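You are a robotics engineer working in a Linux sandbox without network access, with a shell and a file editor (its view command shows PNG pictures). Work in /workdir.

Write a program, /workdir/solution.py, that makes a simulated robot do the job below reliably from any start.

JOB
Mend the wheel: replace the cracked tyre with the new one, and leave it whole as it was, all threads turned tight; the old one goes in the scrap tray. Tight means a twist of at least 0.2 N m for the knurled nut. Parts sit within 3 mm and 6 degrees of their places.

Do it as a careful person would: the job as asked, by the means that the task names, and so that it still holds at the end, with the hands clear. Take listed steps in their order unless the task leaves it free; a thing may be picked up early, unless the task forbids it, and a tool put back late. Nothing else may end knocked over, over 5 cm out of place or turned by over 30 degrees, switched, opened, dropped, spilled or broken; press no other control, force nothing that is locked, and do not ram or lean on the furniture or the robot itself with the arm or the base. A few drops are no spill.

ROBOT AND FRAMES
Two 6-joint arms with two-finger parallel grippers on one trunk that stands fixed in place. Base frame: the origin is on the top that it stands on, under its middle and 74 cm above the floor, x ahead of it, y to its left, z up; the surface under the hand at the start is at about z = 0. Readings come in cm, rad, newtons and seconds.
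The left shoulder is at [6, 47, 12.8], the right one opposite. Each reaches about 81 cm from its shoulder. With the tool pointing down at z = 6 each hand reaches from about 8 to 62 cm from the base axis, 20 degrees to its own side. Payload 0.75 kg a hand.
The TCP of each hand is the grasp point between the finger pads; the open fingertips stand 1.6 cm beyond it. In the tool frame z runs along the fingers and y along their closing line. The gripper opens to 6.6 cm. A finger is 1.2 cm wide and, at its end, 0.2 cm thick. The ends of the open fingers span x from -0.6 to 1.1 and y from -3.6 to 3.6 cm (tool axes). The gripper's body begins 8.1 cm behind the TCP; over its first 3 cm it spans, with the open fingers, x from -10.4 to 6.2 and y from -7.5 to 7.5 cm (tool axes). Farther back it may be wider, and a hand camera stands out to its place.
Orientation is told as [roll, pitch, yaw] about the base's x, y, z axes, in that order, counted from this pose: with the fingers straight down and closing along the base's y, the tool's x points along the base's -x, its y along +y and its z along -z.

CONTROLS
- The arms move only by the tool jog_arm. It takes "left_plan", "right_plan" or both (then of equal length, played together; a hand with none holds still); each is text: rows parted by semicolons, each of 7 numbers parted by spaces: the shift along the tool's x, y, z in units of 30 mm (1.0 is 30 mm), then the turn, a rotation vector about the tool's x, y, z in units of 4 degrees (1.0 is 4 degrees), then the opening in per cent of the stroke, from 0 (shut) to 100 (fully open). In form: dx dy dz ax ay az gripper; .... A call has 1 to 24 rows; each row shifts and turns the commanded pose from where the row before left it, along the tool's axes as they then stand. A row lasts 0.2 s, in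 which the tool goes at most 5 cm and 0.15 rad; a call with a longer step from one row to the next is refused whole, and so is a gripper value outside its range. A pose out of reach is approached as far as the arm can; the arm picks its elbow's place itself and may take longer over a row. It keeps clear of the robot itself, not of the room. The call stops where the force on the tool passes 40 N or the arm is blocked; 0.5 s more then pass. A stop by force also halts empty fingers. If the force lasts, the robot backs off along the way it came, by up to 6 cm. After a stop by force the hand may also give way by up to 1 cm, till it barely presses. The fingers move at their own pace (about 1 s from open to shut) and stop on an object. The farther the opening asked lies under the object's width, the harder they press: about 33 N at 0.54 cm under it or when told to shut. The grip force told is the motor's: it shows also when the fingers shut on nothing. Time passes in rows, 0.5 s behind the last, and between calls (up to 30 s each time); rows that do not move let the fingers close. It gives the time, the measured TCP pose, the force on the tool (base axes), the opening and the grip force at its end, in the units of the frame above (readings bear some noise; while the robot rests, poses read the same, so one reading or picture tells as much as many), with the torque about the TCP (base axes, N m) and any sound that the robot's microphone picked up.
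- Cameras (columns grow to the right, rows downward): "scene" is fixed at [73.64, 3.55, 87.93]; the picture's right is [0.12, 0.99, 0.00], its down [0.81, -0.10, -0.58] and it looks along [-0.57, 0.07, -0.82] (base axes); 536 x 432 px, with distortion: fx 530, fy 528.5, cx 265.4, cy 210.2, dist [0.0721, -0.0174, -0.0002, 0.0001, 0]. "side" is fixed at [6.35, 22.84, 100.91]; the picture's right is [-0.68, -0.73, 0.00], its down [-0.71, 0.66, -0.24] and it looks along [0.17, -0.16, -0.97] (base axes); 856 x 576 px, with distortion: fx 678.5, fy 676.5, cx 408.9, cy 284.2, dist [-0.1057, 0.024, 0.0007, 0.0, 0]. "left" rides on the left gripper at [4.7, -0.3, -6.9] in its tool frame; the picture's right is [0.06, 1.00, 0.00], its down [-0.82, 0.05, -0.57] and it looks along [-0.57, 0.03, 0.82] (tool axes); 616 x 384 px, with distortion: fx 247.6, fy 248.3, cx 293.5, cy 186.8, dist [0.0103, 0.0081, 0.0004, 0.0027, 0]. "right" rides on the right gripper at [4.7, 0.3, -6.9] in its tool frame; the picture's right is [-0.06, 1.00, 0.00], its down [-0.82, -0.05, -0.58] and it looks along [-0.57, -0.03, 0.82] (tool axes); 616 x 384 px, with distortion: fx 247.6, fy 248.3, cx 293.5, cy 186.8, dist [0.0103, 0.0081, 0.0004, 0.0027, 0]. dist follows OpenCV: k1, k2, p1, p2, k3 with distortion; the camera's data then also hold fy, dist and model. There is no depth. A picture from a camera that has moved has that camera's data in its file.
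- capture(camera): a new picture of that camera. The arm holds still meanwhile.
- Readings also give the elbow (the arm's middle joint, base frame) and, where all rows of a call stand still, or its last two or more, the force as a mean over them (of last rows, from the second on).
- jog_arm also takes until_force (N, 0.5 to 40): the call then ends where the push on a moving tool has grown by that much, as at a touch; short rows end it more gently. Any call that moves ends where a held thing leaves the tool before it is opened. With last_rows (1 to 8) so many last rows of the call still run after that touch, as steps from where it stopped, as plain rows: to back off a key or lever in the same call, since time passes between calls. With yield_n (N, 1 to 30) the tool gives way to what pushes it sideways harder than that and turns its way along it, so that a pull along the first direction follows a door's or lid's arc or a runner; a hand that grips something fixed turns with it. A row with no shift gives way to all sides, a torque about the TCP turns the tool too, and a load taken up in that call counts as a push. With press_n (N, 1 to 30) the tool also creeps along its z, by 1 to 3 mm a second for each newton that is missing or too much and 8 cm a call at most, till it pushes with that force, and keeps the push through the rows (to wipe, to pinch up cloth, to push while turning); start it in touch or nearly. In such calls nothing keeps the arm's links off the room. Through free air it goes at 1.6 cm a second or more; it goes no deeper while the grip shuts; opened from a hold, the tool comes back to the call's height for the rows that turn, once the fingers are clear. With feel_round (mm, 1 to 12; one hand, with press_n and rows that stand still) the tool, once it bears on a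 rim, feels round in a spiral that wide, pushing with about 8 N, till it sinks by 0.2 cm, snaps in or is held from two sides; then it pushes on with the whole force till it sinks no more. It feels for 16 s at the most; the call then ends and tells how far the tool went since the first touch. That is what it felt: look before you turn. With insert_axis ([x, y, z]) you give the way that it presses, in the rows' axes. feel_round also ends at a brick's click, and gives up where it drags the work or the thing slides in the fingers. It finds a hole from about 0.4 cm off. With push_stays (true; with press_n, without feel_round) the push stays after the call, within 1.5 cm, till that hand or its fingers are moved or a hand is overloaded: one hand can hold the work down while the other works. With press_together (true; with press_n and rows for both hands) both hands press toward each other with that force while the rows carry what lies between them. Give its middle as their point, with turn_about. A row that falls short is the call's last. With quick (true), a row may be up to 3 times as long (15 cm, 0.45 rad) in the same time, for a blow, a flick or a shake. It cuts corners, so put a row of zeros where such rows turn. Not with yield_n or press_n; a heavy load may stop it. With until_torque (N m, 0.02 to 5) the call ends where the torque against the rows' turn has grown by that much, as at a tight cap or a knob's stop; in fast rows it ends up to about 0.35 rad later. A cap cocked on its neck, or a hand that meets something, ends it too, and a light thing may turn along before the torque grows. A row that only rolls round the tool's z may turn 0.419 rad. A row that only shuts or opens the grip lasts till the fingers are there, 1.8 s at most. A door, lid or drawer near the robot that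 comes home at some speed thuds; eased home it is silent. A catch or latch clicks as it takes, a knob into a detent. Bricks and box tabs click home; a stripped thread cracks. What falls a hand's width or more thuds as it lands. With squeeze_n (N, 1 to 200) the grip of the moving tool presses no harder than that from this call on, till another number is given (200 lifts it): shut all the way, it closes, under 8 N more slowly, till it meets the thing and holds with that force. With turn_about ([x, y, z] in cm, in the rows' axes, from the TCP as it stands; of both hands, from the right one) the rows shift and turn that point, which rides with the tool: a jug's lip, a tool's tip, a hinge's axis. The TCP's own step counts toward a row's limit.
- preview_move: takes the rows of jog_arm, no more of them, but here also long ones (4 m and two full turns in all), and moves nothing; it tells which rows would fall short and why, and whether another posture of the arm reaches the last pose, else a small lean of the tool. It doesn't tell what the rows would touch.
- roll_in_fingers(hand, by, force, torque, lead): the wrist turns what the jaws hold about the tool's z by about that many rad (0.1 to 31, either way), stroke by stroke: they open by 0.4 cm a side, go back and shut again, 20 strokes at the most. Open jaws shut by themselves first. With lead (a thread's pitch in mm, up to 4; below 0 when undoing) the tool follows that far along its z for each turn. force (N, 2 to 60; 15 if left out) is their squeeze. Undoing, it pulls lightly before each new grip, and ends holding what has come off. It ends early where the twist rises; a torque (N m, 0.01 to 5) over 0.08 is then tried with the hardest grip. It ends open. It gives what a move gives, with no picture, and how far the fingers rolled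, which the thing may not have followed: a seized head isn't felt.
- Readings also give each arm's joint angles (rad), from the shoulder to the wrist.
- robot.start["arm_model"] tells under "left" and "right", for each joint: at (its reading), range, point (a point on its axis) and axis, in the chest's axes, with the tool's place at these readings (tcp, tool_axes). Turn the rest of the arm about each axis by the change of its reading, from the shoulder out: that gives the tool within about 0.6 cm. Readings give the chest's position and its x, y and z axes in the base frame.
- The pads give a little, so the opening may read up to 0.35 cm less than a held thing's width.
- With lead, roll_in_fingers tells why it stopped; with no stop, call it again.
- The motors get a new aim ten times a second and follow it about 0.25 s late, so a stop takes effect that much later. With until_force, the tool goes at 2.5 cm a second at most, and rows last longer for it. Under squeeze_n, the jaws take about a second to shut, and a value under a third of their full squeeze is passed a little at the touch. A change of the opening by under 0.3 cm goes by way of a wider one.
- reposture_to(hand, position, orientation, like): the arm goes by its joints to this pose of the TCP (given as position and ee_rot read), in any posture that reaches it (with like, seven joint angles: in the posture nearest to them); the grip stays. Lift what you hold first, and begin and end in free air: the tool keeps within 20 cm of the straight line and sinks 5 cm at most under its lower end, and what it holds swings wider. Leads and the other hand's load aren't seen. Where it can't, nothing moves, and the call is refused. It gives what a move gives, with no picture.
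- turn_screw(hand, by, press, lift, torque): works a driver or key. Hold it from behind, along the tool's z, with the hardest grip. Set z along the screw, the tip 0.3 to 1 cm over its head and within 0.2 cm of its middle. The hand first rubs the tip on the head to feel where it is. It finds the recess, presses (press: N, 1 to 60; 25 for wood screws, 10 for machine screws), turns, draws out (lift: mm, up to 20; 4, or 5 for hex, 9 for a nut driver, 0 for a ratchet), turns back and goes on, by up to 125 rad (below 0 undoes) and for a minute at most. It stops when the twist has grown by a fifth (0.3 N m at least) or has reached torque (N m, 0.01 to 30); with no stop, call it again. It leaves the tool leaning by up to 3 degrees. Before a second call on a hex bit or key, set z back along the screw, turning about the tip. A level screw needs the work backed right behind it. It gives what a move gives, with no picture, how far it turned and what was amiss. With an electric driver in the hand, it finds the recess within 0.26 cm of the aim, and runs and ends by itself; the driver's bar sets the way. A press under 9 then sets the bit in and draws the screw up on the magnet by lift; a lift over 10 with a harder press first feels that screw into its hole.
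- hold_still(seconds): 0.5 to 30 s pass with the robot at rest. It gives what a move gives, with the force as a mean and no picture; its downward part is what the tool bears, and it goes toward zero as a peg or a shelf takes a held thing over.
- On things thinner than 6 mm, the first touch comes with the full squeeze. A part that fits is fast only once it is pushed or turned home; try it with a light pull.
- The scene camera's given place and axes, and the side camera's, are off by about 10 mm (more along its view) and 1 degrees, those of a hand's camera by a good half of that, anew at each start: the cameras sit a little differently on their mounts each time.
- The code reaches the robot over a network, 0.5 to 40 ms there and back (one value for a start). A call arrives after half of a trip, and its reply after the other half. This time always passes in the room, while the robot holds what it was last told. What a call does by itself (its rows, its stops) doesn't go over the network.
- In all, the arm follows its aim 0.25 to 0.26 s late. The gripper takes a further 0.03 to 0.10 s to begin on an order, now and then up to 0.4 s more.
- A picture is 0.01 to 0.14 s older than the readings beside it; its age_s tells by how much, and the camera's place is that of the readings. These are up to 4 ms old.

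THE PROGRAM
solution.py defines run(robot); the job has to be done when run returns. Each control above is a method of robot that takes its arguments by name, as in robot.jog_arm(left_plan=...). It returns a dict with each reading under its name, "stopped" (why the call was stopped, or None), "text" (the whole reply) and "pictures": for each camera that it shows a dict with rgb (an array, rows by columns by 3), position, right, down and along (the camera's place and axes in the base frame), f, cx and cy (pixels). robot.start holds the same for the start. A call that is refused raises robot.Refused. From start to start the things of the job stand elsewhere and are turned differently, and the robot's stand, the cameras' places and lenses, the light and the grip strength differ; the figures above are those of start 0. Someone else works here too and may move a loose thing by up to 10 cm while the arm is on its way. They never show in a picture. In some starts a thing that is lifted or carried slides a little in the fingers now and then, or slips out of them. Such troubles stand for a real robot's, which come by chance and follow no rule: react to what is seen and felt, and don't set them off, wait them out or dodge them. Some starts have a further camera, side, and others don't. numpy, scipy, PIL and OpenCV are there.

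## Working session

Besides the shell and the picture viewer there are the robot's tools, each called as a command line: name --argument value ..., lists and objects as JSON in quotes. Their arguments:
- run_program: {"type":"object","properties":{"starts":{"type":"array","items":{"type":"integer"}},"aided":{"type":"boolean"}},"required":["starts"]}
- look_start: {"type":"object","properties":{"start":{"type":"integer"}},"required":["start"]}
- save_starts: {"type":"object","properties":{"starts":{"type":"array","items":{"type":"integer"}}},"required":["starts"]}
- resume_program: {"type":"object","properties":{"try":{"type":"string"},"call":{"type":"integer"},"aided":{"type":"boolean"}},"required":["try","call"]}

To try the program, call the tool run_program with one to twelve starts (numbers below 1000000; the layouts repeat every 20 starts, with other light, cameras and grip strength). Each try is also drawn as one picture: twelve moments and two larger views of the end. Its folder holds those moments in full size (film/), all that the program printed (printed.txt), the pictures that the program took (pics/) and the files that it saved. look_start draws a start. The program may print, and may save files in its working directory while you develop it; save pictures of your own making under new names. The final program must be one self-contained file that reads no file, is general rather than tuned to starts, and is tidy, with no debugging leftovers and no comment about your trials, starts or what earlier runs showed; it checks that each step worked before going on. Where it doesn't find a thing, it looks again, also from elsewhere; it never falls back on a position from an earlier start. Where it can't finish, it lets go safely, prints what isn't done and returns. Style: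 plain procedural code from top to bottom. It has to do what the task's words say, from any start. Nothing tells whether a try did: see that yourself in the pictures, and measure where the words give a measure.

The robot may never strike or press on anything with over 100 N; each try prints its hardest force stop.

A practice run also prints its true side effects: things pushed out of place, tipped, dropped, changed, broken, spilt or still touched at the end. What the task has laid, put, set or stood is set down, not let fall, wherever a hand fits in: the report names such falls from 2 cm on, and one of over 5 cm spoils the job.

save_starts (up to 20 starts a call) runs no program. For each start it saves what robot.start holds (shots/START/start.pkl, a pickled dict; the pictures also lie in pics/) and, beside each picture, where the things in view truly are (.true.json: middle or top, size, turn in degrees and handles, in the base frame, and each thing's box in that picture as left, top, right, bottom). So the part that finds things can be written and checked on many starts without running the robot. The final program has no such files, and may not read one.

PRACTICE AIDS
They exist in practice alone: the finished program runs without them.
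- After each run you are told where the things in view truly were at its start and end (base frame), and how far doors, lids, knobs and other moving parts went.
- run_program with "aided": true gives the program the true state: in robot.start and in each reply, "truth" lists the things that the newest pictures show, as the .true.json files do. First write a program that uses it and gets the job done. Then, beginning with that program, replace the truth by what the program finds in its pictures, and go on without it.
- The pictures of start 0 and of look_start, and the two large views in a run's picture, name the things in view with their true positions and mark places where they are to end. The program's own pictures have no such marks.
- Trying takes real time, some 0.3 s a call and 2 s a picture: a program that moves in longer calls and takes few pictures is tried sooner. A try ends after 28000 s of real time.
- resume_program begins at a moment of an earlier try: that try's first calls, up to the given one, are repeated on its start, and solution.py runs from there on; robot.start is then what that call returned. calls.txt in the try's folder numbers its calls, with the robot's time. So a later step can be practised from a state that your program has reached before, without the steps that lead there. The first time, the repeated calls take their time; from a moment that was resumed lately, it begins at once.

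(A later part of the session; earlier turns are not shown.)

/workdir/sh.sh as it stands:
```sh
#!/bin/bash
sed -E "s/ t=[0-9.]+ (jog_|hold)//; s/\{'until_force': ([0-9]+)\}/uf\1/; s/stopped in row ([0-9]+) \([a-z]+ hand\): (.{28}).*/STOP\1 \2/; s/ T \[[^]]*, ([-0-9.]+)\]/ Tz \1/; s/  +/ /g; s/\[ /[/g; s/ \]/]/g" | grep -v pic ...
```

```bash
cd /workdir && grep -B12 -A1 DROPPED runs/028_start16/dbg.txt | ./sh.sh 330 | tail -n 9; echo; grep -B9 DROPPED runs/028_start11/dbg.txt | grep -vE "^   gap" | ./sh.sh 170; echo; grep -B4 SEARCH runs/028_start15/dbg.txt runs/028_start17/dbg.txt -h | ./sh.sh 330; grep -h "   stud" runs/028_*/dbg.txt | awk '{printf "%s/%s ", $2,$3}'; echo; awk '/STATE nut_over0/,/OVER 0.62 nut 3/' runs/028_start9/dbg.txt | ./sh.sh 120 | grep -B2 -A1 uf15 | head -20
```

```text
#50 r [19.37 -3.8 14.78] yaw 70.0 lean [-0.1 0.2] F [0.3 1.2 -2.7] Tz 0.02 gap 2.48 32.0 uf12 
 held nut 54 0.84 [-0. -0. 0.01 0.02 0.05 -0.] tilt 1.2
#52 r [19.33 -3.88 16.01] yaw 70.1 lean [0. 0.1] F [0. 1.5 -2.8] Tz -0.07 gap 2.48 31.8 
#53 r [33.8 -44.74 15.23] yaw 0.1 lean [-0.3 2.1] F [-3.1 0.6 -1.1] Tz -0.02 gap 2.48 31.9 
#54 r [34. -44.98 6.88] yaw -0.1 lean [1.2 0.2] F [-1.5 -0.6 -1.4] Tz -0.04 gap 0.0 24.2 STOP4 the held thing left the tool
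 gap 0.0 [('new tyre', [10.8, -16.6, 1.5], 90.0, 0), ('clamp pla', [21.5, 0.5, 9.9], -90.0, 0), ('knurled n', [25.5, 0.5, 10.7], -90.0, 0), ('knurled n', [19.5, 4.0, 10.7], -90.0, 0), ('knurled n', [24.9, -46.5, 1.2], 111.0, 74), ('cracked t', [21.5, 0.5, 7.3], -90.0, 0), ('scrap tra', [24.0, 28.5, 1.5], -90.0, 0), ('leaflet', [
#56 r [34.1 -45.02 6.89] yaw 0.0 lean [1.5 0.] F [-1.3 -0.3 -0.5] Tz -0.01 gap 4.44 0.1 
 DROPPED nut [34.02 -44.97 4.07] [('new tyre', [10.8, -16.6, 1.5], 90.0, 0), ('clamp pla', [21.5, 0.5, 9.9], -90.0, 0), ('knurled n', [25.5, 0.5, 10.7], -90.0, 0), ('knurled n', [19.5, 4.0, 10.7], -90.0, 0), ('knurled n', [24.9, -46.5, 1.2], 111.0, 74), ('cracked t', [21.5, 0.5, 7.3], -90.0, 0), ('scrap tra', [24.0, 28.5, 1.5], 
STATE drop57 after call 57

 see new tyre 56 0.75 [12.42 -29.03 0.01 0.99 0.38 -0.]
#212 r [19.05 -28.75 1.93] yaw 89.6 lean [-0.1 -0.1] F [0.5 0.8 2.6] Tz 0.03 gap 3.85 0.0 
#213 r [19.01 -28.78 1.88] yaw 90.5 lean [-0.2 -0.2] F [0.2 0. 4.] Tz 0.15 gap 1.92 32.9 {'squeeze_n': 200} 
 held new tyre 46 0.84 [-0.18 -0.06 0.03 0.48 -0.44 0.01] tilt 1.5
#215 r [18.76 -28.96 15.69] yaw 90.7 lean [-0.4 -0.5] F [-0.2 0.2 -3.1] Tz -0.01 gap 0.0 11.3 
#216 r [18.76 -28.88 15.74] yaw 90.6 lean [-0.3 -0.5] F [0.1 -1. -0.2] Tz -0.04 gap 0.0 23.0 STOP2 the held thing left the tool
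#218 r [18.75 -28.88 15.74] yaw 90.6 lean [-0.3 -0.5] F [1.1 1.1 0.] Tz 0.02 gap 3.81 0.1 
 DROPPED new tyre [12.19 -29.09 13.82] [('new tyre', [18.3, -28.7, 1.5], -81.0, 0), ('clamp pla', [33.8, -51.5, 1.1], -167.0, 0), ('knurled n', [32.9, -37.4, 1.4], 44.0, 
--
#232 r [22.92 -27.7 1.77] yaw 101.0 lean [-0.3 -0.1] F [0.2 0.3 -2.7] Tz 0.02 gap 3.78 0.1 
#233 r [23. -27.67 2.17] yaw 101.0 lean [0.3 0.] F [0.5 -0.5 -2.9] Tz 0.0 gap 3.78 0.0 
#234 r [23. -27.64 2.19] yaw 101.5 lean [0.2 0.1] F [-0.8 -1.2 0.] Tz 0.06 gap 1.97 32.8 {'squeeze_n': 200} 
 held new tyre 46 0.85 [-0.05 -0.03 0.02 0.37 0.13 0.01] tilt 1.1
#236 r [22.99 -27.59 15.83] yaw 101.3 lean [0.1 0.1] F [-0.3 0.1 -2.5] Tz 0.03 gap 0.01 25.9 
#237 r [22.99 -27.6 15.88] yaw 101.3 lean [0. -0.1] F [1.1 0.8 0.5] Tz 0.02 gap 0.01 26.2 STOP1 the held thing left the tool
#239 r [22.99 -27.6 15.88] yaw 101.3 lean [0.1 -0.] F [0.1 0.3 0.] Tz 0.02 gap 3.83 0.1 
 DROPPED new tyre [16.59 -29.2 13.72] [('new tyre', [20.2, -27.8, 1.5], -85.0, 0), ('clamp pla', [33.8, -51.5, 1.1], -167.0, 0), ('knurled n', [32.9, -37.4, 1.4], 44.0, 0

 see plate 191 0.98 [36.01 -55.11 0.03 -0.7 0.22 -74.94]
#242 r [36.36 -55.14 6.59] yaw -15.1 lean [0.2 0.3] F [0. -0.3 2.2] Tz -0.04 gap 3.98 0.0 
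 see plate 2 0.02 [38.78 -56.08 -0.01 0.04 0. -83.96]
 SEARCH plate [('new tyre', [21.4, -4.6, 7.3], -28.0, 0), ('clamp pla', [40.0, -57.3, 1.1], -165.0, 0), ('knurled n', [24.9, -21.3, 1.4], -38.0, 0), ('knurled n', [34.6, 40.1, 1.4], 161.0, 0), ('knurled n', [-6.4, -15.7, 1.4], 144.0, 0), ('cracked t', [24.2, 23.6, 1.9], -107.0, 0), ('scrap tra', [23.9, 23.6, 1.5], -90.0, 0), ('i
--
#268 l [48.52 32.79 5.8] yaw -17.8 lean [-0.2 0.2] F [-5. 1.9 0.4] Tz -0.01 gap 4.39 0.1 
#269 l [48.9 32.67 2.46] yaw -17.0 lean [0.2 0.1] F [0.4 -1. 1.3] Tz -0.05 gap 4.39 0.2 uf10 
 see nut 6 0.06 [48.71 32.83 -0.08 0.35 0.41 42.72]
 SEARCH nut [('new tyre', [26.5, 5.6, 7.3], -132.0, 0), ('clamp pla', [26.4, 5.4, 9.9], -91.0, 0), ('knurled n', [46.5, 26.2, 1.4], 119.0, 0), ('knurled n', [40.7, 54.4, 1.4], 169.0, 0), ('knurled n', [18.1, -13.5, 1.4], 86.0, 0), ('cracked t', [28.9, 33.6, 1.9], 45.0, 0), ('scrap tra', [29.0, 33.5, 1.5], -90.0, 0), ('leaflet', 
37/0.54 47/0.69 31/0.70 29/0.62 41/0.65 8/0.21 41/0.60 42/0.62 41/0.69 11/0.23 50/0.75 43/0.63 15/0.28 31/0.46 50/0.74 38/0.57 36/0.59 32/0.58 40/0.65 29/0.43 36/0.54 48/0.71 38/0.56 8/0.16 36/0.60 42/0.63 6/0.15 
#277 r [23.42 -3.39 13.51] yaw 66.7 lean [0.5 1.2] F [0.1 2.7 -2.8] Tz 0.01 gap 2.5 33.1 
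#278 r [23.43 -3.34 13.72] yaw 66.7 lean [0.5 1.3] F [-2.6 -4. -2.] Tz 0.02 gap 2.5 33.1 
#279 r [23.38 -3.39 13.3] yaw 66.8 lean [0.6 1.7] F [1. 0.6 12.8] Tz 0.0 gap 2.5 32.8 uf15 
#280 r [23.39 -3.4 13.33] yaw 67.0 lean [0.6 1.7] F [-0.4 0.6 -2.4] Tz 0.0 gap 2.5 33.1 
--
#284 r [23.6 -3.19 13.65] yaw 67.0 lean [0.8 1.6] F [2.9 7.4 1.2] Tz 0.02 gap 2.5 33.8 
#285 r [23.38 -3.34 13.57] yaw 67.0 lean [0.2 1.5] F [2.4 6.5 -1.3] Tz 0.01 gap 2.5 33.0 
#286 r [23.28 -3.46 13.29] yaw 67.1 lean [0.1 1.5] F [-1.2 -3.8 -1.9] Tz -0.02 gap 2.5 32.8 uf15 STOP6 the force on the 
#287 r [23.24 -3.77 13.39] yaw 66.7 lean [0. 0.3] F [-1.9 -4.6 -1.9] Tz 0.0 gap 2.5 32.9 uf15 STOP5 the force on the too
#288 r [23.34 -3.56 13.35] yaw 66.6 lean [0.1 0.6] F [-1.5 -0.7 0.4] Tz 0.0 gap 2.5 33.1 uf15 STOP6 the force on the too
 OVER 0.79 nut 1
--
#292 r [23.35 -3.36 13.7] yaw 66.5 lean [2.6 7.3] F [0.1 0.5 -2.6] Tz -0.06 gap 2.5 32.7 
#293 r [23.48 -3.43 14.11] yaw 67.1 lean [2.6 7.2] F [-0.7 -1.4 -2.6] Tz 0.0 gap 2.5 33.0 
#294 r [23.6 -3.04 13.21] yaw 66.9 lean [2.9 8.1] F [1.7 1. 14.2] Tz 0.04 gap 2.5 33.3 uf15 
#295 r [23.68 -2.89 13.38] yaw 66.7 lean [3. 8.5] F [0.2 -0.5 -2.4] Tz 0.01 gap 2.5 32.9 
--
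#299 r [23.24 -3.31 13.69] yaw 67.3 lean [5.4 12.4] F [-2. -4.5 -1.6] Tz 0.0 gap 2.5 32.9 
#300 r [23.43 -3.4 13.68] yaw 67.2 lean [5.4 12.4] F [-1.6 -1.7 -0.4] Tz -0.02 gap 2.5 32.9 
#301 r [23.58 -3.21 13.14] yaw 66.7 lean [6.1 13.1] F [0.1 0.6 13.7] Tz 0.04 gap 2.5 32.9 uf15 
```

```bash
cd /workdir && wc -l src/*.py && cat build.sh && cat src/a_geom.py src/b_pic.py src/c_fingers.py src/d_arm.py
```

```text
   75 src/a_geom.py
  172 src/b_pic.py
   49 src/c_fingers.py
   90 src/d_arm.py
   53 src/dbg.py
  114 src/e_move.py
   57 src/f_parts.py
   87 src/g_find.py
   74 src/h_travel.py
   95 src/i_room.py
  123 src/j_look.py
  167 src/k_handle.py
  348 src/l_steps.py
 1504 total
#!/bin/bash
cat src/[a-y]_*.py src/dbg.py "$@" > solution.py; python3 -m py_compile solution.py; python3 -m pyflakes solution.py 2>/dev/null | grep -v "imported but unused"
from types import SimpleNamespace

import cv2
import numpy as np
from numpy.linalg import inv, norm
from scipy.spatial.transform import Rotation

UP = np.array([0.0, 0.0, 1.0])
FINGERS_DOWN = np.diag([-1.0, 1.0, -1.0])


# ---------------------------------------------------------------- poses (4 x 4, cm and rad)

def frame(R=np.eye(3), p=(0, 0, 0)):
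    T = np.eye(4)
    T[:3, :3], T[:3, 3] = R, p
    return T


def shift(x=0.0, y=0.0, z=0.0):
    return frame(p=(x, y, z))


def turn(rotvec):
    return cv2.Rodrigues(np.array(rotvec, float))[0]


def turn_of(R):
    return Rotation.from_matrix(R).as_rotvec()


def twist(v):
    return frame(turn(v[3:]), v[:3])


def untwist(T):
    return np.r_[T[:3, 3], turn_of(T[:3, :3])]


def apply(T, points):
    return np.asarray(points) @ T[:3, :3].T + T[:3, 3]


def difference(A, B):
    """Shift and turn, in the axes both are given in, that take pose B to pose A."""
    return np.r_[A[:3, 3] - B[:3, 3], turn_of(A[:3, :3] @ B[:3, :3].T)]


def displaced(T, d):
    return frame(turn(d[3:]) @ T[:3, :3], T[:3, 3] + d[:3])


def flat(p, yaw=0.0):
    return frame(turn(yaw * UP), p)


def hand_pose(p, yaw, lean=0.0):
    """Fingers down, the camera looking toward yaw; a lean turns the camera further down."""
    return frame(turn(yaw * UP) @ turn([0, lean, 0]) @ FINGERS_DOWN, p)


def heading(angle):
    return np.array([np.cos(angle), np.sin(angle), 0.0])


def bearing(v):
    return np.arctan2(v[1], v[0])


def wrapped(angle, period=2 * np.pi):
    return (angle + period / 2) % period - period / 2


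def tilt_of(T):
    return np.arccos(min(1.0, abs(T[2, 2])))


# ---------------------------------------------------------------- pictures

def camera_pose(pic):
    u, _, vt = np.linalg.svd(np.array([pic["right"], pic["down"], pic["along"]]).T)
    return frame(u @ vt, pic["position"])


def project(pic, points):
    """Pixels of points that are given in the camera's frame."""
    k1, k2, p1, p2, k3 = pic.get("dist", np.zeros(5))
    z = np.maximum(points[..., 2], 1e-2)
    x, y = points[..., 0] / z, points[..., 1] / z
    r2 = np.minimum(x * x + y * y, 3.0)
    s = 1 + r2 * (k1 + r2 * (k2 + r2 * k3))
    u = x * s + 2 * p1 * x * y + p2 * (r2 + 2 * np.minimum(x * x, 3.0))
    v = y * s + p1 * (r2 + 2 * np.minimum(y * y, 3.0)) + 2 * p2 * x * y
    return np.stack([pic["f"] * u + pic["cx"], pic.get("fy", pic["f"]) * v + pic["cy"]], -1)


def sample(image, uv):
    shape = uv.shape[:-1]
    uv = np.clip(uv, -1e4, 1e4).astype("f4").reshape(shape[0], -1, 2)
    values = cv2.remap(image, uv, None, cv2.INTER_LINEAR, borderMode=cv2.BORDER_REPLICATE)
    return values.reshape(shape + image.shape[2:])


def in_picture(pic, uv, margin=2):
    rows, columns = pic["rgb"].shape[:2]
    u, v = uv[..., 0], uv[..., 1]
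    return (u > margin) & (u < columns - 1 - margin) & (v > margin) & (v < rows - 1 - margin)


def layers(pic):
    """The picture as single values in which the parts' edges stand out."""
    if "layers" not in pic:
        r, g, b = cv2.split(cv2.GaussianBlur(pic["rgb"].astype("f4"), (0, 0), 0.6))
        light = (r + g + b) / 3
        pic["layers"] = {"light": light, "dark": -light, "red": r - g, "not red": g - r,
                         "blue": b - r, "not blue": r - b,
                         "dull": np.minimum(np.minimum(r, g), b) - np.maximum(np.maximum(r, g), b)}
    return pic["layers"]


def find_edges(image, uv, normal, reach):
    """How far along each normal the image falls most steeply, and by how much."""
    steps = np.arange(-reach - 1.5, reach + 1.51, 0.5)
    values = sample(image, uv[:, None] + normal[:, None] * steps[None, :, None])
    fall, steps = values[:, :-4] - values[:, 4:], steps[2:-2]
    peak = (fall[:, 1:-1] >= fall[:, :-2]) & (fall[:, 1:-1] > fall[:, 2:])
    score = np.where(peak, fall[:, 1:-1], 0) * np.exp(-0.5 * (steps[1:-1] / (1.2 * reach)) ** 2)
    i, k = np.arange(len(uv)), np.argmax(score, 1) + 1
    a, b, c = fall[i, k - 1], fall[i, k], fall[i, k + 1]
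    fine = np.clip(0.5 * (a - c) / np.minimum(a - 2 * b + c, -1e-6), -1, 1)
    return steps[k] + 0.5 * fine, np.where(peak[i, k - 1], b, 0)


def edge(layer, least, points, along, outward):
    """A piece of outline: the layer falls by at least `least` across it, going outward."""
    return SimpleNamespace(layer=layer, least=least, points=points,
                           along=np.broadcast_to(along, points.shape),
                           outward=np.broadcast_to(outward, points.shape))


def circle(centre, radius, count):
    angles = (np.arange(count) + 0.5) * 2 * np.pi / count
    outward = np.c_[np.cos(angles), np.sin(angles), np.zeros(count)]
    return np.asarray(centre, float) + radius * outward, outward


def rim(layer, least, centre, radius, count, eye=None, facing=None):
    """A level circle; with `facing`, only the part whose wall faces the eye, or faces away."""
    points, outward = circle(centre, radius, count)
    if facing is not None:
        keep = (np.sum((eye - points) * outward, 1) > 0) == facing
        points, outward = points[keep], outward[keep]
    return edge(layer, least, points, np.cross(UP, outward), outward)


def sight_misses(eye, points, cylinder):
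    """Whether the lines from the eye through the points pass by an upright (radius, low, high) cylinder."""
    radius, low, high = cylinder
    rays = points - eye
    ends = np.sort([(z - eye[2]) / (rays[:, 2] + 1e-9) for z in (low, high)], 0)
    nearest = np.clip(-rays[:, :2] @ eye[:2] / (np.sum(rays[:, :2] ** 2, 1) + 1e-9), *ends)
    return norm(eye[:2] + nearest[:, None] * rays[:, :2], axis=1) > radius


def silhouette(layer, least, eye, cylinders):
    """The outer outline of a stack of cylinders."""
    pieces = []
    for radius, low, high in cylinders:
        for z, sense in ((low, -1), (high, 1)):
            points, outward = circle(z * UP, radius, 48)
            pieces.append((points, np.cross(UP, outward), outward + sense * UP))
        if norm(eye[:2]) > 2 * radius:
            heights = np.arange(low + 0.2, high - 0.1, 0.15)
            for side in (1, -1):
                outward = heading(bearing(eye) + side * np.arccos(radius / norm(eye[:2])))
                pieces.append(np.broadcast_arrays(radius * outward + np.outer(heights, UP), UP, outward))
    points, along, outward = (np.concatenate(part) for part in zip(*pieces))
    keep = np.all([sight_misses(eye, points + 0.02 * outward, cylinder) for cylinder in cylinders], 0)
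    return edge(layer, least, points[keep], along[keep], outward[keep])


def match_edges(pic, T, edges, reach):
    """Model points, their edge normals, the edge pixels found, and how many were looked for."""
    found, sought = [(np.zeros((0, 3)), np.zeros((0, 2)), np.zeros((0, 2)))], 0
    for e in edges:
        if len(e.points) == 0:
            continue
        uv = project(pic, apply(T, e.points))
        along = project(pic, apply(T, e.points + 0.01 * e.along)) - uv
        normal = np.c_[along[:, 1], -along[:, 0]] / (norm(along, axis=1)[:, None] + 1e-12)
        outward = project(pic, apply(T, e.points + 0.01 * e.outward)) - uv
        normal *= np.sign(np.sum(outward * normal, 1))[:, None]
        offset, fall = find_edges(layers(pic)[e.layer], uv, normal, reach)
        pixel = uv + normal * offset[:, None]
        seen, good = in_picture(pic, uv), in_picture(pic, pixel) & (fall > e.least)
        if "hidden" in pic:
            seen &= sample(pic["hidden"], uv) == 0
            good &= sample(pic["hidden"], pixel) == 0
        good &= seen
        sought += seen.sum()
        found.append((e.points[good], normal[good], pixel[good]))
    return [np.concatenate(part) for part in zip(*found)] + [sought]


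def fit_pose(views, outline, guess, spread, reaches):
    """Pose of a thing whose outline(eye, pic) lies on the edges in all (picture, camera pose) views.

    `spread` tells how far it may be from the guess: shifts and turns in the thing's own axes.
    """
    T = guess
    prior = np.diag(1 / np.asarray(spread, float) ** 2)
    for reach in reaches:
        matches = []
        for pic, camera in views:
            seen = inv(camera) @ T
            matches.append(match_edges(pic, seen, outline(inv(seen)[:3, 3], pic), reach))
        scale = max(0.35, reach / 5)
        for _ in range(4):
            info, pull, misses = np.zeros((6, 6)), np.zeros(6), []
            for (pic, camera), (points, normal, pixel, _) in zip(views, matches):
                seen = inv(camera) @ T
                uv = project(pic, apply(seen, points))
                slope = np.stack([np.sum((project(pic, apply(seen, points + 1e-4 * axis)) - uv) * normal, 1)
                                  for axis in np.eye(3)], 1) * 1e4
                J = np.c_[slope, np.cross(points, slope)]
                miss = np.sum((uv - pixel) * normal, 1)
                weight = 1 / (1 + (miss / scale) ** 2) ** 2 / (2.5 * scale) ** 2
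                info += J.T @ (J * weight[:, None])
                pull += J.T @ (weight * miss)
                misses.append(miss)
            T = T @ twist(-np.linalg.solve(info + prior, pull + prior @ untwist(inv(guess) @ T)))
    hits = int(np.sum(np.abs(np.concatenate(misses)) < 0.9))
    sought = sum(m[3] for m in matches)
    return SimpleNamespace(pose=T, hits=hits, share=hits / max(sought, 1), info=info)


def best_fit(pic, outline, guesses, spread, reaches):
    fits = [fit_pose([(pic, pic["pose"])], outline, guess, spread, reaches) for guess in guesses]
    return max(fits, key=lambda fit: fit.hits * fit.share)


def hide(pic, points, grow=2):
    """Marks as hidden what lies behind the hull of these points of the camera's frame."""
    mask = pic.setdefault("hidden", np.zeros(pic["rgb"].shape[:2], "u1"))
    hull = cv2.convexHull(np.clip(project(pic, points), -3000, 3000).round().astype("i4"))
    cv2.fillConvexPoly(mask, hull, 255)
    cv2.polylines(mask, [hull], True, 255, 2 * grow + 1)


# ---------------------------------------------------------------- the fingers as the hand's camera sees them

# Straight edges of the finger on the tool's +y side, y counted from its pad: start, direction.
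NEAR_EDGE = np.array([[0.838, 0.173, 1.6], [0.199, 0.439, -1.0]])
TIP_EDGE = np.array([[0.0, 0.009, 1.6], [1.0, -0.062, -0.069]])
FAR_EDGE = np.array([[-0.146, -0.006, 1.6], [-0.363, 0.100, -1.0]])


def finger_line(line, distances, gap, side):
    return (line[0] + np.outer(distances, line[1]) + [0, gap / 2, 0]) * [1, side, 1]


def finger_outline(eye, pic):
    edges = []
    for side in (1, -1):
        for line, distances, outward in ((NEAR_EDGE, np.linspace(0.15, 3.3, 30), [1, 0, 0]),
                                         (TIP_EDGE, np.linspace(-0.05, 0.4, 6), [0, -side, 0]),
                                         (FAR_EDGE, np.linspace(0.15, 5.5, 30), [0, -side, 0])):
            points = finger_line(line, distances, pic["gap"], side)
            edges.append(edge("dark", 8, points, line[1] * [1, side, 1], outward))
    return edges


def hide_fingers(pic, mount):
    for side in (1, -1):
        near = finger_line(NEAR_EDGE, [0, 3.0], pic["gap"], side)
        far = finger_line(FAR_EDGE, [0, 7.0], pic["gap"], side)
        tip = finger_line(NEAR_EDGE, [0], pic["gap"] - 0.35, side)
        root = np.vstack([near[1:], far[1:]])
        hide(pic, apply(inv(mount), np.vstack([near, far, tip])))
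        hide(pic, apply(inv(mount), np.vstack([root, root + [0, 9 * side, 0]])))


def fit_mount(pics, given):
    """Where the camera truly sits on the hand, from the fingers' edges at several openings."""
    views = [(pic, given) for pic in pics]
    spread = [1, 1, 1, 0.02, 0.02, 0.02]
    guesses = [frame(p=given[:3, :3] @ [x, y, z]) for z in (0, -1.2, 1.2)
               for x, y in ((0, 0), (0.7, 0), (-0.7, 0), (0, 0.7), (0, -0.7))]
    best = None
    for guess in guesses:
        fit = fit_pose(views, finger_outline, guess, spread, (20, 12, 6, 3, 2, 2))
        if best is None or fit.hits > best.hits:
            best = fit
        if best.share > 0.85:
            break
    return inv(best.pose) @ given, best.share


# ---------------------------------------------------------------- the arms: where the hand truly is

JOINTS = [0, 1, 3, 4, 5, 6]
# How far the real arm may differ from its model: six joint offsets, the shift of its foot,
# the lengths of upper arm and forearm, and the sag of shoulder and elbow.
ERROR_SPREAD = np.r_[np.radians([1.5, 1.5, 2.0, 3.5, 2.5, 2.5]), 2.0, 2.0, 0.25, 0.15, 0.15, 0.005, 0.005]


def make_arm(start, name):
    model, chest = start["arm_model"][name], np.array(start["chest position"])
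    axes = np.array(model["axis"])[JOINTS]
    u, _, vt = np.linalg.svd(np.array(model["tool_axes"]).T)
    points = np.array(model["point"])[JOINTS] + chest
    arm = SimpleNamespace(
        name=name, side=np.sign(points[0, 1]), at=np.array(model["at"])[JOINTS], points=points,
        axes=axes / norm(axes, axis=1)[:, None], tool=frame(u @ vt, np.array(model["tcp"]) + chest),
        limits=np.array(model["range"])[JOINTS], shoulder=points[1], errors=np.zeros(len(ERROR_SPREAD)),
        sightings=[], residue=np.zeros(6), lag=np.zeros(6), opening=6.6, mount=None)
    take_reading(arm, start)
    arm.aim = arm.q
    return arm


def forward(arm, q):
    """Tool pose, Jacobian and joint places that the model gives for these joint angles."""
    T, axes, points = np.eye(4), [], []
    for axis, point, angle in zip(arm.axes, arm.points, q - arm.at):
        axes.append(T[:3, :3] @ axis)
        points.append(apply(T, point))
        R = turn(axis * angle)
        T = T @ frame(R, point - R @ point)
    T, axes, points = T @ arm.tool, np.array(axes), np.array(points)
    return T, np.vstack([np.cross(axes, T[:3, 3] - points).T, axes.T]), points


def real_forward(arm, q, errors):
    T, J, points = forward(arm, q + errors[:6])
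    upper, fore = points[2] - points[1], points[4] - points[2]
    sag = errors[11] * J[:, 1] * norm((upper + fore)[:2]) / 50 + errors[12] * J[:, 2] * norm(fore[:2]) / 30
    stretch = errors[9] * upper / norm(upper) + errors[10] * fore / norm(fore)
    return displaced(T, sag + np.r_[errors[6:9] + stretch, 0, 0, 0]), J


def solve_joints(model, T, q):
    """Joint angles near q at which model(q) gives the pose T, or None."""
    for _ in range(60):
        reached, J = model(q)[:2]
        miss = difference(T, reached)
        if norm(miss[:3]) < 1e-3 and norm(miss[3:]) < 1e-4:
            return q
        step = np.linalg.solve(J + 1e-9 * np.eye(6), miss)
        q = q + step * min(1.0, 0.3 / np.abs(step).max())
    return None


def take_reading(arm, reply):
    R = Rotation.from_euler("xyz", reply[arm.name + "_ee_rot"]).as_matrix() @ FINGERS_DOWN
    arm.read = frame(R, reply[arm.name + "_position"])
    q = np.array(reply[arm.name + "_joint angles"])[JOINTS]
    finer = solve_joints(lambda q: forward(arm, q), arm.read, q)
    arm.q = finer if finer is not None and np.abs(finer - q).max() < 0.01 else q
    arm.gap = reply[arm.name + "_finger_gap"]
    arm.grip_force = reply[arm.name + "_finger_force"]
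    arm.force = np.array(reply[arm.name + "_ft_force"])


def true_pose(arm, q=None):
    return displaced(real_forward(arm, arm.q if q is None else q, arm.errors)[0], arm.residue)


def joints_for(arm, T, q=None):
    aim = displaced(T, -arm.residue)
    return solve_joints(lambda q: real_forward(arm, q, arm.errors), aim, arm.q if q is None else q)


def learn(arm, T, spread):
    """Takes in that the hand was seen at pose T, and fits the arm's errors to all such sightings."""
    arm.sightings = arm.sightings[:8] + arm.sightings[8:][-16:] + [(arm.q, T, np.asarray(spread))]

    def misses(errors):
        return np.concatenate([difference(real_forward(arm, q, errors)[0], seen) / s
                               for q, seen, s in arm.sightings] + [errors / ERROR_SPREAD])

    for _ in range(2 if len(arm.sightings) < 4 else 1):
        now = misses(arm.errors)
        J = np.array([(misses(arm.errors + 1e-3 * step) - now) * 1e3 for step in np.diag(ERROR_SPREAD)]).T
        arm.errors = arm.errors - np.linalg.lstsq(J, now, rcond=None)[0] * ERROR_SPREAD
    arm.residue = difference(T, real_forward(arm, arm.q, arm.errors)[0])
```

```bash
cd /workdir && cat src/e_move.py src/f_parts.py
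```

```text
# ---------------------------------------------------------------- moving

class Stuck(Exception):
    """The job cannot be carried on."""


class Dropped(Exception):
    """The part has left the fingers."""


def call(job, control, **arguments):
    reply = getattr(job.robot, control)(**arguments)
    for arm in job.arms.values():
        take_reading(arm, reply)
    job.reply = reply
    DEBUG(job, control, arguments)
    return reply


def row(way, rotvec, opening):
    return np.r_[np.asarray(way) / 3, np.degrees(rotvec) / 4, np.clip(opening / 6.6 * 100, 0, 100)]


def rows_between(A, B, opening, step=3.0):
    rotvec = turn_of(A[:3, :3].T @ B[:3, :3])
    way = B[:3, 3] - A[:3, 3]
    count = int(max(1, np.ceil(norm(way) / step), np.ceil(norm(rotvec) / 0.135)))
    return [row((A[:3, :3] @ turn(rotvec * i / count)).T @ way / count, rotvec / count, opening)
            for i in range(count)]


def play(job, arm, rows, **options):
    for first in range(0, len(rows), 24):
        plan = "; ".join(" ".join(f"{v:.5f}" for v in values) for values in rows[first:first + 24])
        reply = call(job, "jog_arm", **{arm.name + "_plan": plan}, **options)
        if reply["stopped"]:
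            break
    return reply


def still_rows(arm, count=1):
    return [row(np.zeros(3), np.zeros(3), arm.opening)] * count


def friction(arm):
    """How far each joint trails its command while it moves; the shoulder's share grows with the reach."""
    return 1e-3 * np.array([1.5, 0.25 * norm((arm.read[:3, 3] - arm.shoulder)[:2]), 5.5, 2.0, 2.0, 1.5])


def move(job, arm, T, step=3.0, touching=False, **options):
    """One straight move of the hand to the true pose T, with the joints' friction taken up beforehand.

    In free air what the hand falls short is made good by the next move. While touching it is not:
    the soft arm then presses in step with how far its aim lies beyond what it touches.
    """
    before, goal = arm.q, joints_for(arm, T)
    if goal is None:
        raise Stuck(f"the {arm.name} hand cannot reach {T[:3, 3].round()}")
    (A, first), (B, last) = forward(arm, arm.aim)[:2], forward(arm, goal)[:2]
    way, trail = difference(B, A), friction(arm)
    rates = [np.linalg.solve(J, way) for J in (first, last)]
    leads = [np.where(np.abs(rate) > 0.002, np.sign(rate) * trail - arm.lag, 0) for rate in rates]
    ahead, end = forward(arm, arm.aim + leads[0])[0], forward(arm, goal + leads[1])[0]
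    reply = play(job, arm, rows_between(A, ahead, arm.opening) + rows_between(ahead, end, arm.opening, step),
                 **options)
    if reply["stopped"]:
        arm.aim, arm.lag = arm.q, np.zeros(6)
    elif touching:
        arm.aim, arm.lag = goal, arm.lag + leads[1]
    else:
        moved = (np.abs(arm.q - before) > 0.004) & (np.abs(rates[1]) > 0.004)
        left = np.clip(arm.lag + leads[1] + goal - arm.q, -trail, trail)
        arm.aim, arm.lag = arm.q, np.where(moved, np.sign(rates[1]) * trail, left)
    return reply


def settle(job, arm, T, within=0.08, tries=8):
    for _ in range(tries):
        miss = difference(T, true_pose(arm))
        if norm(miss[:2]) < within and abs(miss[2]) < 2 * within and norm(miss[3:]) < 0.012:
            break
        move(job, arm, T)


def set_fingers(job, arm, opening, **options):
    arm.opening = opening
    return play(job, arm, still_rows(arm), **options)


def wrist_roll(arm):
    """How far the wrist is turned anticlockwise from its middle."""
    return np.sign(arm.axes[5, 2]) * arm.q[5]


def wind(job, arm, roll, rate=0.41, **options):
    """Sets the fingers, then turns the wrist alone to this roll. Tells how far it turned."""
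    before = wrist_roll(arm)
    count = int(np.ceil(abs(roll - before) / rate))
    rows = [row(np.zeros(3), (before - roll) / max(count, 1) * UP, arm.opening)] * count
    play(job, arm, still_rows(arm) + rows, **options)
    arm.aim = np.r_[arm.aim[:5], arm.q[5]]
    return wrist_roll(arm) - before


def picture(job, arm):
    pic = job.robot.capture(camera=arm.name)["pictures"][arm.name]
    pic["gap"] = arm.gap
    if arm.mount is not None:
        hide_fingers(pic, arm.mount)
        pic["pose"] = true_pose(arm) @ arm.mount
    DEBUG(job, "picture", dict(arm=arm, pic=pic))
    return pic


# ---------------------------------------------------------------- the parts, each in its own axes from the middle of its foot

NUT_HEIGHT, NUT_RADIUS, NUT_BORE, PITCH = 2.69, 1.322, 0.424, 0.125
COLLAR_HEIGHT, COLLAR_RADIUS = 1.6, 0.8
PLATE_RADIUS, PLATE_THICKNESS, HOLE_RADIUS, STUD_RADIUS = 6.6, 0.5, 0.5, 0.4
TYRE_RADIUS, TYRE_HEIGHT, RING_RADIUS = 7.6, 3.0, 6.4
TRAY_HALF, TRAY_HEIGHT, TRAY_FLOOR = 9.5, 3.0, 0.4
STUDS = [4.0 * heading(angle) for angle in np.radians([0, 120, 240])]
TYRE_SEAT, PLATE_SEAT, NUT_SEAT, THREAD_TOP, STUD_TOP = 5.8, 8.8, 9.3, 10.0, 10.6


def nut_outline(eye, pic):
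    shape = [(COLLAR_RADIUS, 0, COLLAR_HEIGHT), (NUT_RADIUS, COLLAR_HEIGHT, NUT_HEIGHT)]
    ends = [z for z, shown in ((NUT_HEIGHT, eye[2] > NUT_HEIGHT + 3), (0, eye[2] < -3)) if shown]
    return [silhouette("dull", 3, eye, shape)] + [rim("dark", 2, z * UP, NUT_BORE, 24) for z in ends]


def stud_outline(eye, pic):
    return [silhouette("not red", 10, eye, [(STUD_RADIUS, 0.3, 1.22), (0.32, 1.22, STUD_TOP - NUT_SEAT)])]


def plate_outline(eye, pic):
    top = PLATE_THICKNESS * UP
    holes = [rim("not red", 15, stud + top, HOLE_RADIUS, 20) for stud in STUDS]
    return [rim("red", 15, top, PLATE_RADIUS, 160, eye, False)] + holes


def new_tyre_outline(eye, pic):
    return [rim("not blue", 15, TYRE_HEIGHT * UP, RING_RADIUS, 160),
            rim("blue", 15, 2.5 * UP, TYRE_RADIUS, 120, eye, False)]


def old_tyre_outline(eye, pic):
    return [rim("light", 15, TYRE_HEIGHT * UP, RING_RADIUS, 160)]


def tray_outline(eye, pic):
    edges = []
    for angle in np.arange(4) * np.pi / 2:
        out, along = heading(angle), heading(angle + np.pi / 2)
        z = TRAY_HEIGHT if eye @ out < TRAY_HALF else 0
        points = TRAY_HALF * out + z * UP + np.outer(np.linspace(-8, 8, 40), along)
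        edges.append(edge("red", 10, points, along, out))
    return edges


def wheel_outline(nuts):
    """The outline of the wheel with its plate on, and with nuts screwed home on these studs."""
    def outline(eye, pic):
        edges = [rim("red", 15, NUT_SEAT * UP, PLATE_RADIUS, 160, eye, False)]
        for k in nuts:
            top = STUDS[k] + (NUT_SEAT + NUT_HEIGHT) * UP
            edges += [rim("dark", 5, top, NUT_BORE, 24), rim("dull", 5, top, NUT_RADIUS, 48, eye, False)]
        return edges
    return outline
```

```bash
cd /workdir && cat src/g_find.py src/h_travel.py src/i_room.py
```

```text
# ---------------------------------------------------------------- finding things

def colours(pic):
    """Which pixels have the colour of the plate, the tray, the new tyre or the table, and which none."""
    if "colours" not in pic:
        r, g, b = cv2.split(np.log(cv2.GaussianBlur(pic["rgb"].astype("f4"), (0, 0), 0.8) + 8))
        u, v = r - g, b - g
        masks = {"red": (u > 0.3) & (v > -0.55 * u), "orange": (u > 0.25) & (v <= -0.55 * u),
                 "blue": (v - u > 0.35) & (v > 0.1), "table": (u < -0.04) & (v < -0.02) & (u + v < -0.2)}
        masks["grey"] = ~np.any(list(masks.values()), 0)
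        masks["table"] &= g > np.log(45)
        pic["colours"] = {name: mask.astype("f4") for name, mask in masks.items()}
    return pic["colours"]


def colour_at(pic, colour, points):
    """Whether the picture has the colour at these points, and whether it shows them at all."""
    local = apply(inv(pic["pose"]), points)
    uv = project(pic, local)
    shown = in_picture(pic, uv) & (local[..., 2] > 0.5 * norm(local, axis=-1))
    if "hidden" in pic:
        shown &= sample(pic["hidden"], uv) == 0
    return sample(colours(pic)[colour], uv) * shown, shown.astype("f4")


def grid(centre, half, cell):
    steps = np.arange(-round(half / cell), round(half / cell) + 1) * cell
    return np.stack(np.meshgrid(steps, steps, [0.0], indexing="ij"), -1)[:, :, 0] + centre


def find_discs(pic, colour, z, has, has_not, centre, within, cell=0.25):
    """Scores and middles, best first, of level patterns of rings that have a colour and rings that have not."""
    size = max(outer for _, outer in has + has_not)
    points = grid([centre[0], centre[1], z], within + size, cell)
    there, shown = colour_at(pic, colour, points)
    radius = norm(grid(np.zeros(3), size, cell), axis=-1)
    score = 0
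    for sign, rings in ((1, has), (-1, has_not)):
        kernel = sum((radius >= inner) & (radius <= outer) for inner, outer in rings).astype("f4")
        hits, seen = (cv2.filter2D(image.astype("f4"), -1, kernel / kernel.sum()) for image in (there, shown))
        score = score + sign * hits / (seen + 0.1)
    score[norm(points[..., :2] - np.asarray(centre)[:2], axis=-1) > within] = -1
    found = []
    while len(found) < 6 and score.max() > 0.25:
        best = np.unravel_index(np.argmax(score), score.shape)
        found.append((float(score[best]), points[best] * [1, 1, 0]))
        score[norm(points - points[best], axis=-1) < has[-1][1]] = -1
    return found


def find_plates(pic, z, centre, within):
    return find_discs(pic, "red", z + PLATE_THICKNESS, [(5.2, 6.5), (0, 2.5)], [(6.9, 8.5)], centre, within)


def find_new_tyres(pic, z, centre, within):
    return find_discs(pic, "blue", z + 2.8, [(6.5, 7.5)], [(2.5, 6.1), (9.0, 10.0)], centre, within)


def find_trays(pic, centre, within):
    return find_discs(pic, "orange", 2.0, [(7.0, 9.5)], [(11.0, 14.0)], centre, within)


def find_nuts(pic, z, centre, within):
    return find_discs(pic, "grey", z + NUT_HEIGHT, [(0, 1.25)], [(1.6, 2.4)], centre, within, 0.12)


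def stud_bearing(pic, centre, z):
    """The bearing, up to a third of a turn, at which three patches break the red of the plate."""
    angles = np.radians(np.arange(0, 120, 2.0))
    spots = np.array([[circle(centre + z * UP + 4 * heading(a + third), 0.3, 6)[0]
                       for third in np.radians([0, 120, 240])] for a in angles])
    red, shown = colour_at(pic, "red", spots)
    breaks = (shown - red).sum((1, 2)) / (shown.sum((1, 2)) + 1)
    peaks = np.where(breaks > 0.7 * breaks.max(), breaks, 0)
    return np.angle(np.sum(peaks * np.exp(3j * angles))) / 3


# What is needed to handle each kind of part. `grip` is the place of the TCP: ahead, aside and above its foot.
NUT = SimpleNamespace(radius=NUT_RADIUS, height=NUT_HEIGHT, grip=np.array([0, 0, 2.6]), width=2.62, opening=4.4,
                      outline=nut_outline, find=find_nuts)
PLATE = SimpleNamespace(radius=PLATE_RADIUS, height=2.1, grip=np.array([0, 0, 2.3]), width=1.92, opening=4.0,
                        outline=plate_outline, find=find_plates)
NEW_TYRE = SimpleNamespace(radius=TYRE_RADIUS, height=TYRE_HEIGHT, grip=np.array([0.37, 6.6, 2.0]), width=1.88,
                           opening=3.8, outline=new_tyre_outline, find=find_new_tyres)
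OLD_TYRE = SimpleNamespace(**{**vars(NEW_TYRE), "outline": old_tyre_outline})


# ---------------------------------------------------------------- getting from place to place

WRIST, LONGEST_REACH, SHORTEST_REACH = 20.0, 60.3, 20.0
TRAVEL_HEIGHT, MAST_RADIUS, MAST_CLEARANCE = 16.0, 4.5, 15.0


def foot_of(arm):
    return (arm.shoulder + arm.errors[6:9]) * [1, 1, 0]


def yaw_of(T):
    return bearing(np.cross(T[:3, 1], UP))


def outward(arm, p):
    return bearing(np.asarray(p) - foot_of(arm))


def roll_of(arm, T):
    return wrapped(yaw_of(T) - outward(arm, T[:3, 3]))


def reach_to_spare(arm, T):
    """By how much the wrist stays within reach, and so far out that the elbow does not swing backward."""
    wrist = apply(T, -WRIST * UP) - foot_of(arm) - arm.shoulder[2] * UP
    return min(LONGEST_REACH - norm(wrist), norm(wrist[:2]) - SHORTEST_REACH)


def at_height(T, z):
    return shift(z=z - T[2, 3]) @ T


def rise(job, arm, z, **options):
    goal = at_height(true_pose(arm), z)
    for _ in range(3):
        if true_pose(arm)[2, 3] > z - 0.5 or move(job, arm, goal, **options)["stopped"]:
            break
    return true_pose(arm)[2, 3] > z - 1.0


def way_across(arm, A, B):
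    """Poses from A to B that go round the arm's own foot and the mast, and keep the wrist from winding up."""
    a, b = A[:3, 3], B[:3, 3]
    corners = [(0.0, a), (1.0, b)]
    for centre, radius in ((foot_of(arm), SHORTEST_REACH + 4), (np.zeros(3), MAST_CLEARANCE)):
        share = (centre - a)[:2] @ (b - a)[:2] / (norm((b - a)[:2]) ** 2 + 1e-6)
        nearest = a + share * (b - a)
        away = (nearest - centre) * [1, 1, 0]
        if 0.1 < share < 0.9 and norm(away) < radius - 1:
            corners.append((share, nearest + away * (radius / norm(away) - 1)))
    corners.sort(key=lambda corner: corner[0])
    shares, points = [corner[0] for corner in corners], np.array([corner[1] for corner in corners])
    rolls = roll_of(arm, A), roll_of(arm, B)
    steps = np.linspace(0, 1, 2 + int(abs(rolls[1] - rolls[0]) / 1.5))
    way = []
    for share in np.union1d(shares, steps)[1:-1]:
        p = np.array([np.interp(share, shares, points[:, k]) for k in range(3)])
        way.append(hand_pose(p, outward(arm, p) + np.interp(share, [0, 1], rolls)))
    return way + [B]


def travel(job, arm, T, height=TRAVEL_HEIGHT):
    """Up, across and down to T. False if something stopped the hand."""
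    if not rise(job, arm, height):
        return False
    way = way_across(arm, true_pose(arm), at_height(T, max(height, T[2, 3])))
    return not any(move(job, arm, pose, 3.5)["stopped"] for pose in way + [T] * int(T[2, 3] < height - 0.1))


def rest(job, arm):
    yaw = -0.35 * arm.side
    return travel(job, arm, hand_pose(foot_of(arm) + 28 * heading(yaw) + 24 * UP, yaw))


# ---------------------------------------------------------------- room on the table

MAP_CENTRE, MAP_HALF = np.array([20.0, 0.0, 0.0]), 70
CELLS = grid(MAP_CENTRE, MAP_HALF, 1.0)
# Corners of the gripper's body, and of one open finger counted from its pad, in the tool's axes.
BODY = np.array([[x, y, -8.1] for x, half in ((-10.4, 4), (-3, 7.5), (3, 7.5), (6.2, 4)) for y in (-half, 0, half)])
FINGER = np.array([[x, 0.2 + 0.44 * h, 1.6 - h] for h in (0, 1.5, 3, 5, 7) for x in (-0.2 - 0.3 * h, 0.9 + 0.2 * h)])


def place_of(T):
    return T[:3, 3] * [1, 1, 0]


def map_table(job, pics):
    """For each cell, how far it is to anything but bare table, and to anything that may be tall."""
    table = np.any([colour_at(pic, "table", CELLS)[0] > 0.5 for pic in pics], 0)
    table = cv2.medianBlur(table.astype("u1"), 3)
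    low = table.copy()
    for pose, radius in ((job.wheel, 17), (job.tray, 17), (job.new_tyre.pose, 12)):
        low |= norm(CELLS - place_of(pose), axis=-1) < radius
    low &= norm(CELLS, axis=-1) > MAST_RADIUS
    job.free, job.headroom = (cv2.distanceTransform(mask, cv2.DIST_L2, 5) - 0.5 for mask in (table, low))


def on_map(distances, points):
    cells = np.atleast_2d(points)[..., 1::-1] - MAP_CENTRE[1::-1] + MAP_HALF
    return sample(distances, cells).reshape(np.shape(points)[:-1])


def on_table(part):
    return part.held is None and bool(part.pose[2, 3] < 2)


def posts(job, but):
    """What stands about, but for this part, as upright cylinders: x, y, radius and height."""
    rim_of_tray = np.vstack([e.points for e in tray_outline(np.zeros(3), None)])[::3]
    things = [(place_of(job.wheel), TYRE_RADIUS, NUT_SEAT), (place_of(job.wheel), 5.4, NUT_SEAT + NUT_HEIGHT),
              (np.zeros(3), MAST_RADIUS, 10), (np.zeros(3), 2.5, 100)]
    things += [(foot_of(arm), 8, 20) for arm in job.arms.values()]
    things += [(p, 0.7, TRAY_HEIGHT) for p in apply(job.tray, rim_of_tray)]
    things += [(place_of(part.pose), part.kind.radius, part.kind.height)
               for part in job.parts if part is not but and on_table(part)]
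    return np.array([[p[0], p[1], radius, height] for p, radius, height in things])


def room_for_hand(job, part, T):
    """The least distance between the open hand, at this pose, and what stands round the part."""
    finger = FINGER + [0, part.kind.opening / 2, 0]
    points, things = apply(T, np.vstack([BODY, finger, finger * [1, -1, 1]])), posts(job, part)
    gaps = norm(points[:, None, :2] - things[:, :2], axis=-1) - things[:, 2]
    return np.min(np.maximum(gaps, points[:, 2:] - things[:, 3]))


def grip_pose(part, centre, yaw, side=1):
    return hand_pose(centre + turn(yaw * UP) @ (part.kind.grip * [1, side, 1]), yaw)


def ease(job, arm, part, T):
    """How easily the hand works at this pose on the table; below zero it does not fit or reach."""
    reach = min(reach_to_spare(arm, T), reach_to_spare(arm, at_height(T, TRAVEL_HEIGHT)))
    room, roll = room_for_hand(job, part, T), abs(roll_of(arm, T))
    if reach < -2 or room < 0 or roll > 2.8:
        return min(reach + 2, room, 2.8 - roll)
    headroom = on_map(job.headroom, apply(T, BODY)).min()
    return 5 + min(reach, 5) + 3 * min(room, 2) + min(headroom, 3) - roll


def spot_scores(job, arm, part):
    """How good each cell is for laying a part down: on bare table, and with room and reach all round it."""
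    wheel, radius = place_of(job.wheel), part.kind.radius
    out, off = norm(CELLS - foot_of(arm), axis=-1), norm(CELLS - wheel, axis=-1)
    gap = np.minimum(job.free, np.abs(apply(inv(job.tray), CELLS)).max(-1) - TRAY_HALF)
    for other in job.parts:
        for p in other.spots + [place_of(other.pose)] * on_table(other):
            gap = np.minimum(gap, norm(CELLS - p, axis=-1) - other.kind.radius)
    way = np.min([on_map(job.headroom, CELLS + (wheel - CELLS) * share) for share in np.linspace(0, 0.7, 12)], 0)
    spare = np.min([out - SHORTEST_REACH, 56 - out, job.headroom - 7, off - 10, 3 * (way - max(radius, 4))], 0)
    score = np.minimum(spare, 11) + 0.8 * np.minimum(gap - radius, 6) - 0.04 * off
    return np.where((gap - radius > 2) & (spare > 1), score, -np.inf)


def choose_spot(job, part, arms):
    """Gives the part the arm that is to lay it down, and a new place for it. False if there is none."""
    options = []
    for arm in arms:
        spare = reach_to_spare(arm, hand_pose(place_of(part.home) + TRAVEL_HEIGHT * UP, 0))
        scores = spot_scores(job, arm, part) + min(spare, 5)
        if spare > 0 and np.isfinite(scores.max()):
            options.append((scores.max(), arm, CELLS[np.unravel_index(np.argmax(scores), scores.shape)]))
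    if options:
        _, part.arm, spot = max(options, key=lambda option: option[0])
        part.spots.append(spot)
    return bool(options)
```

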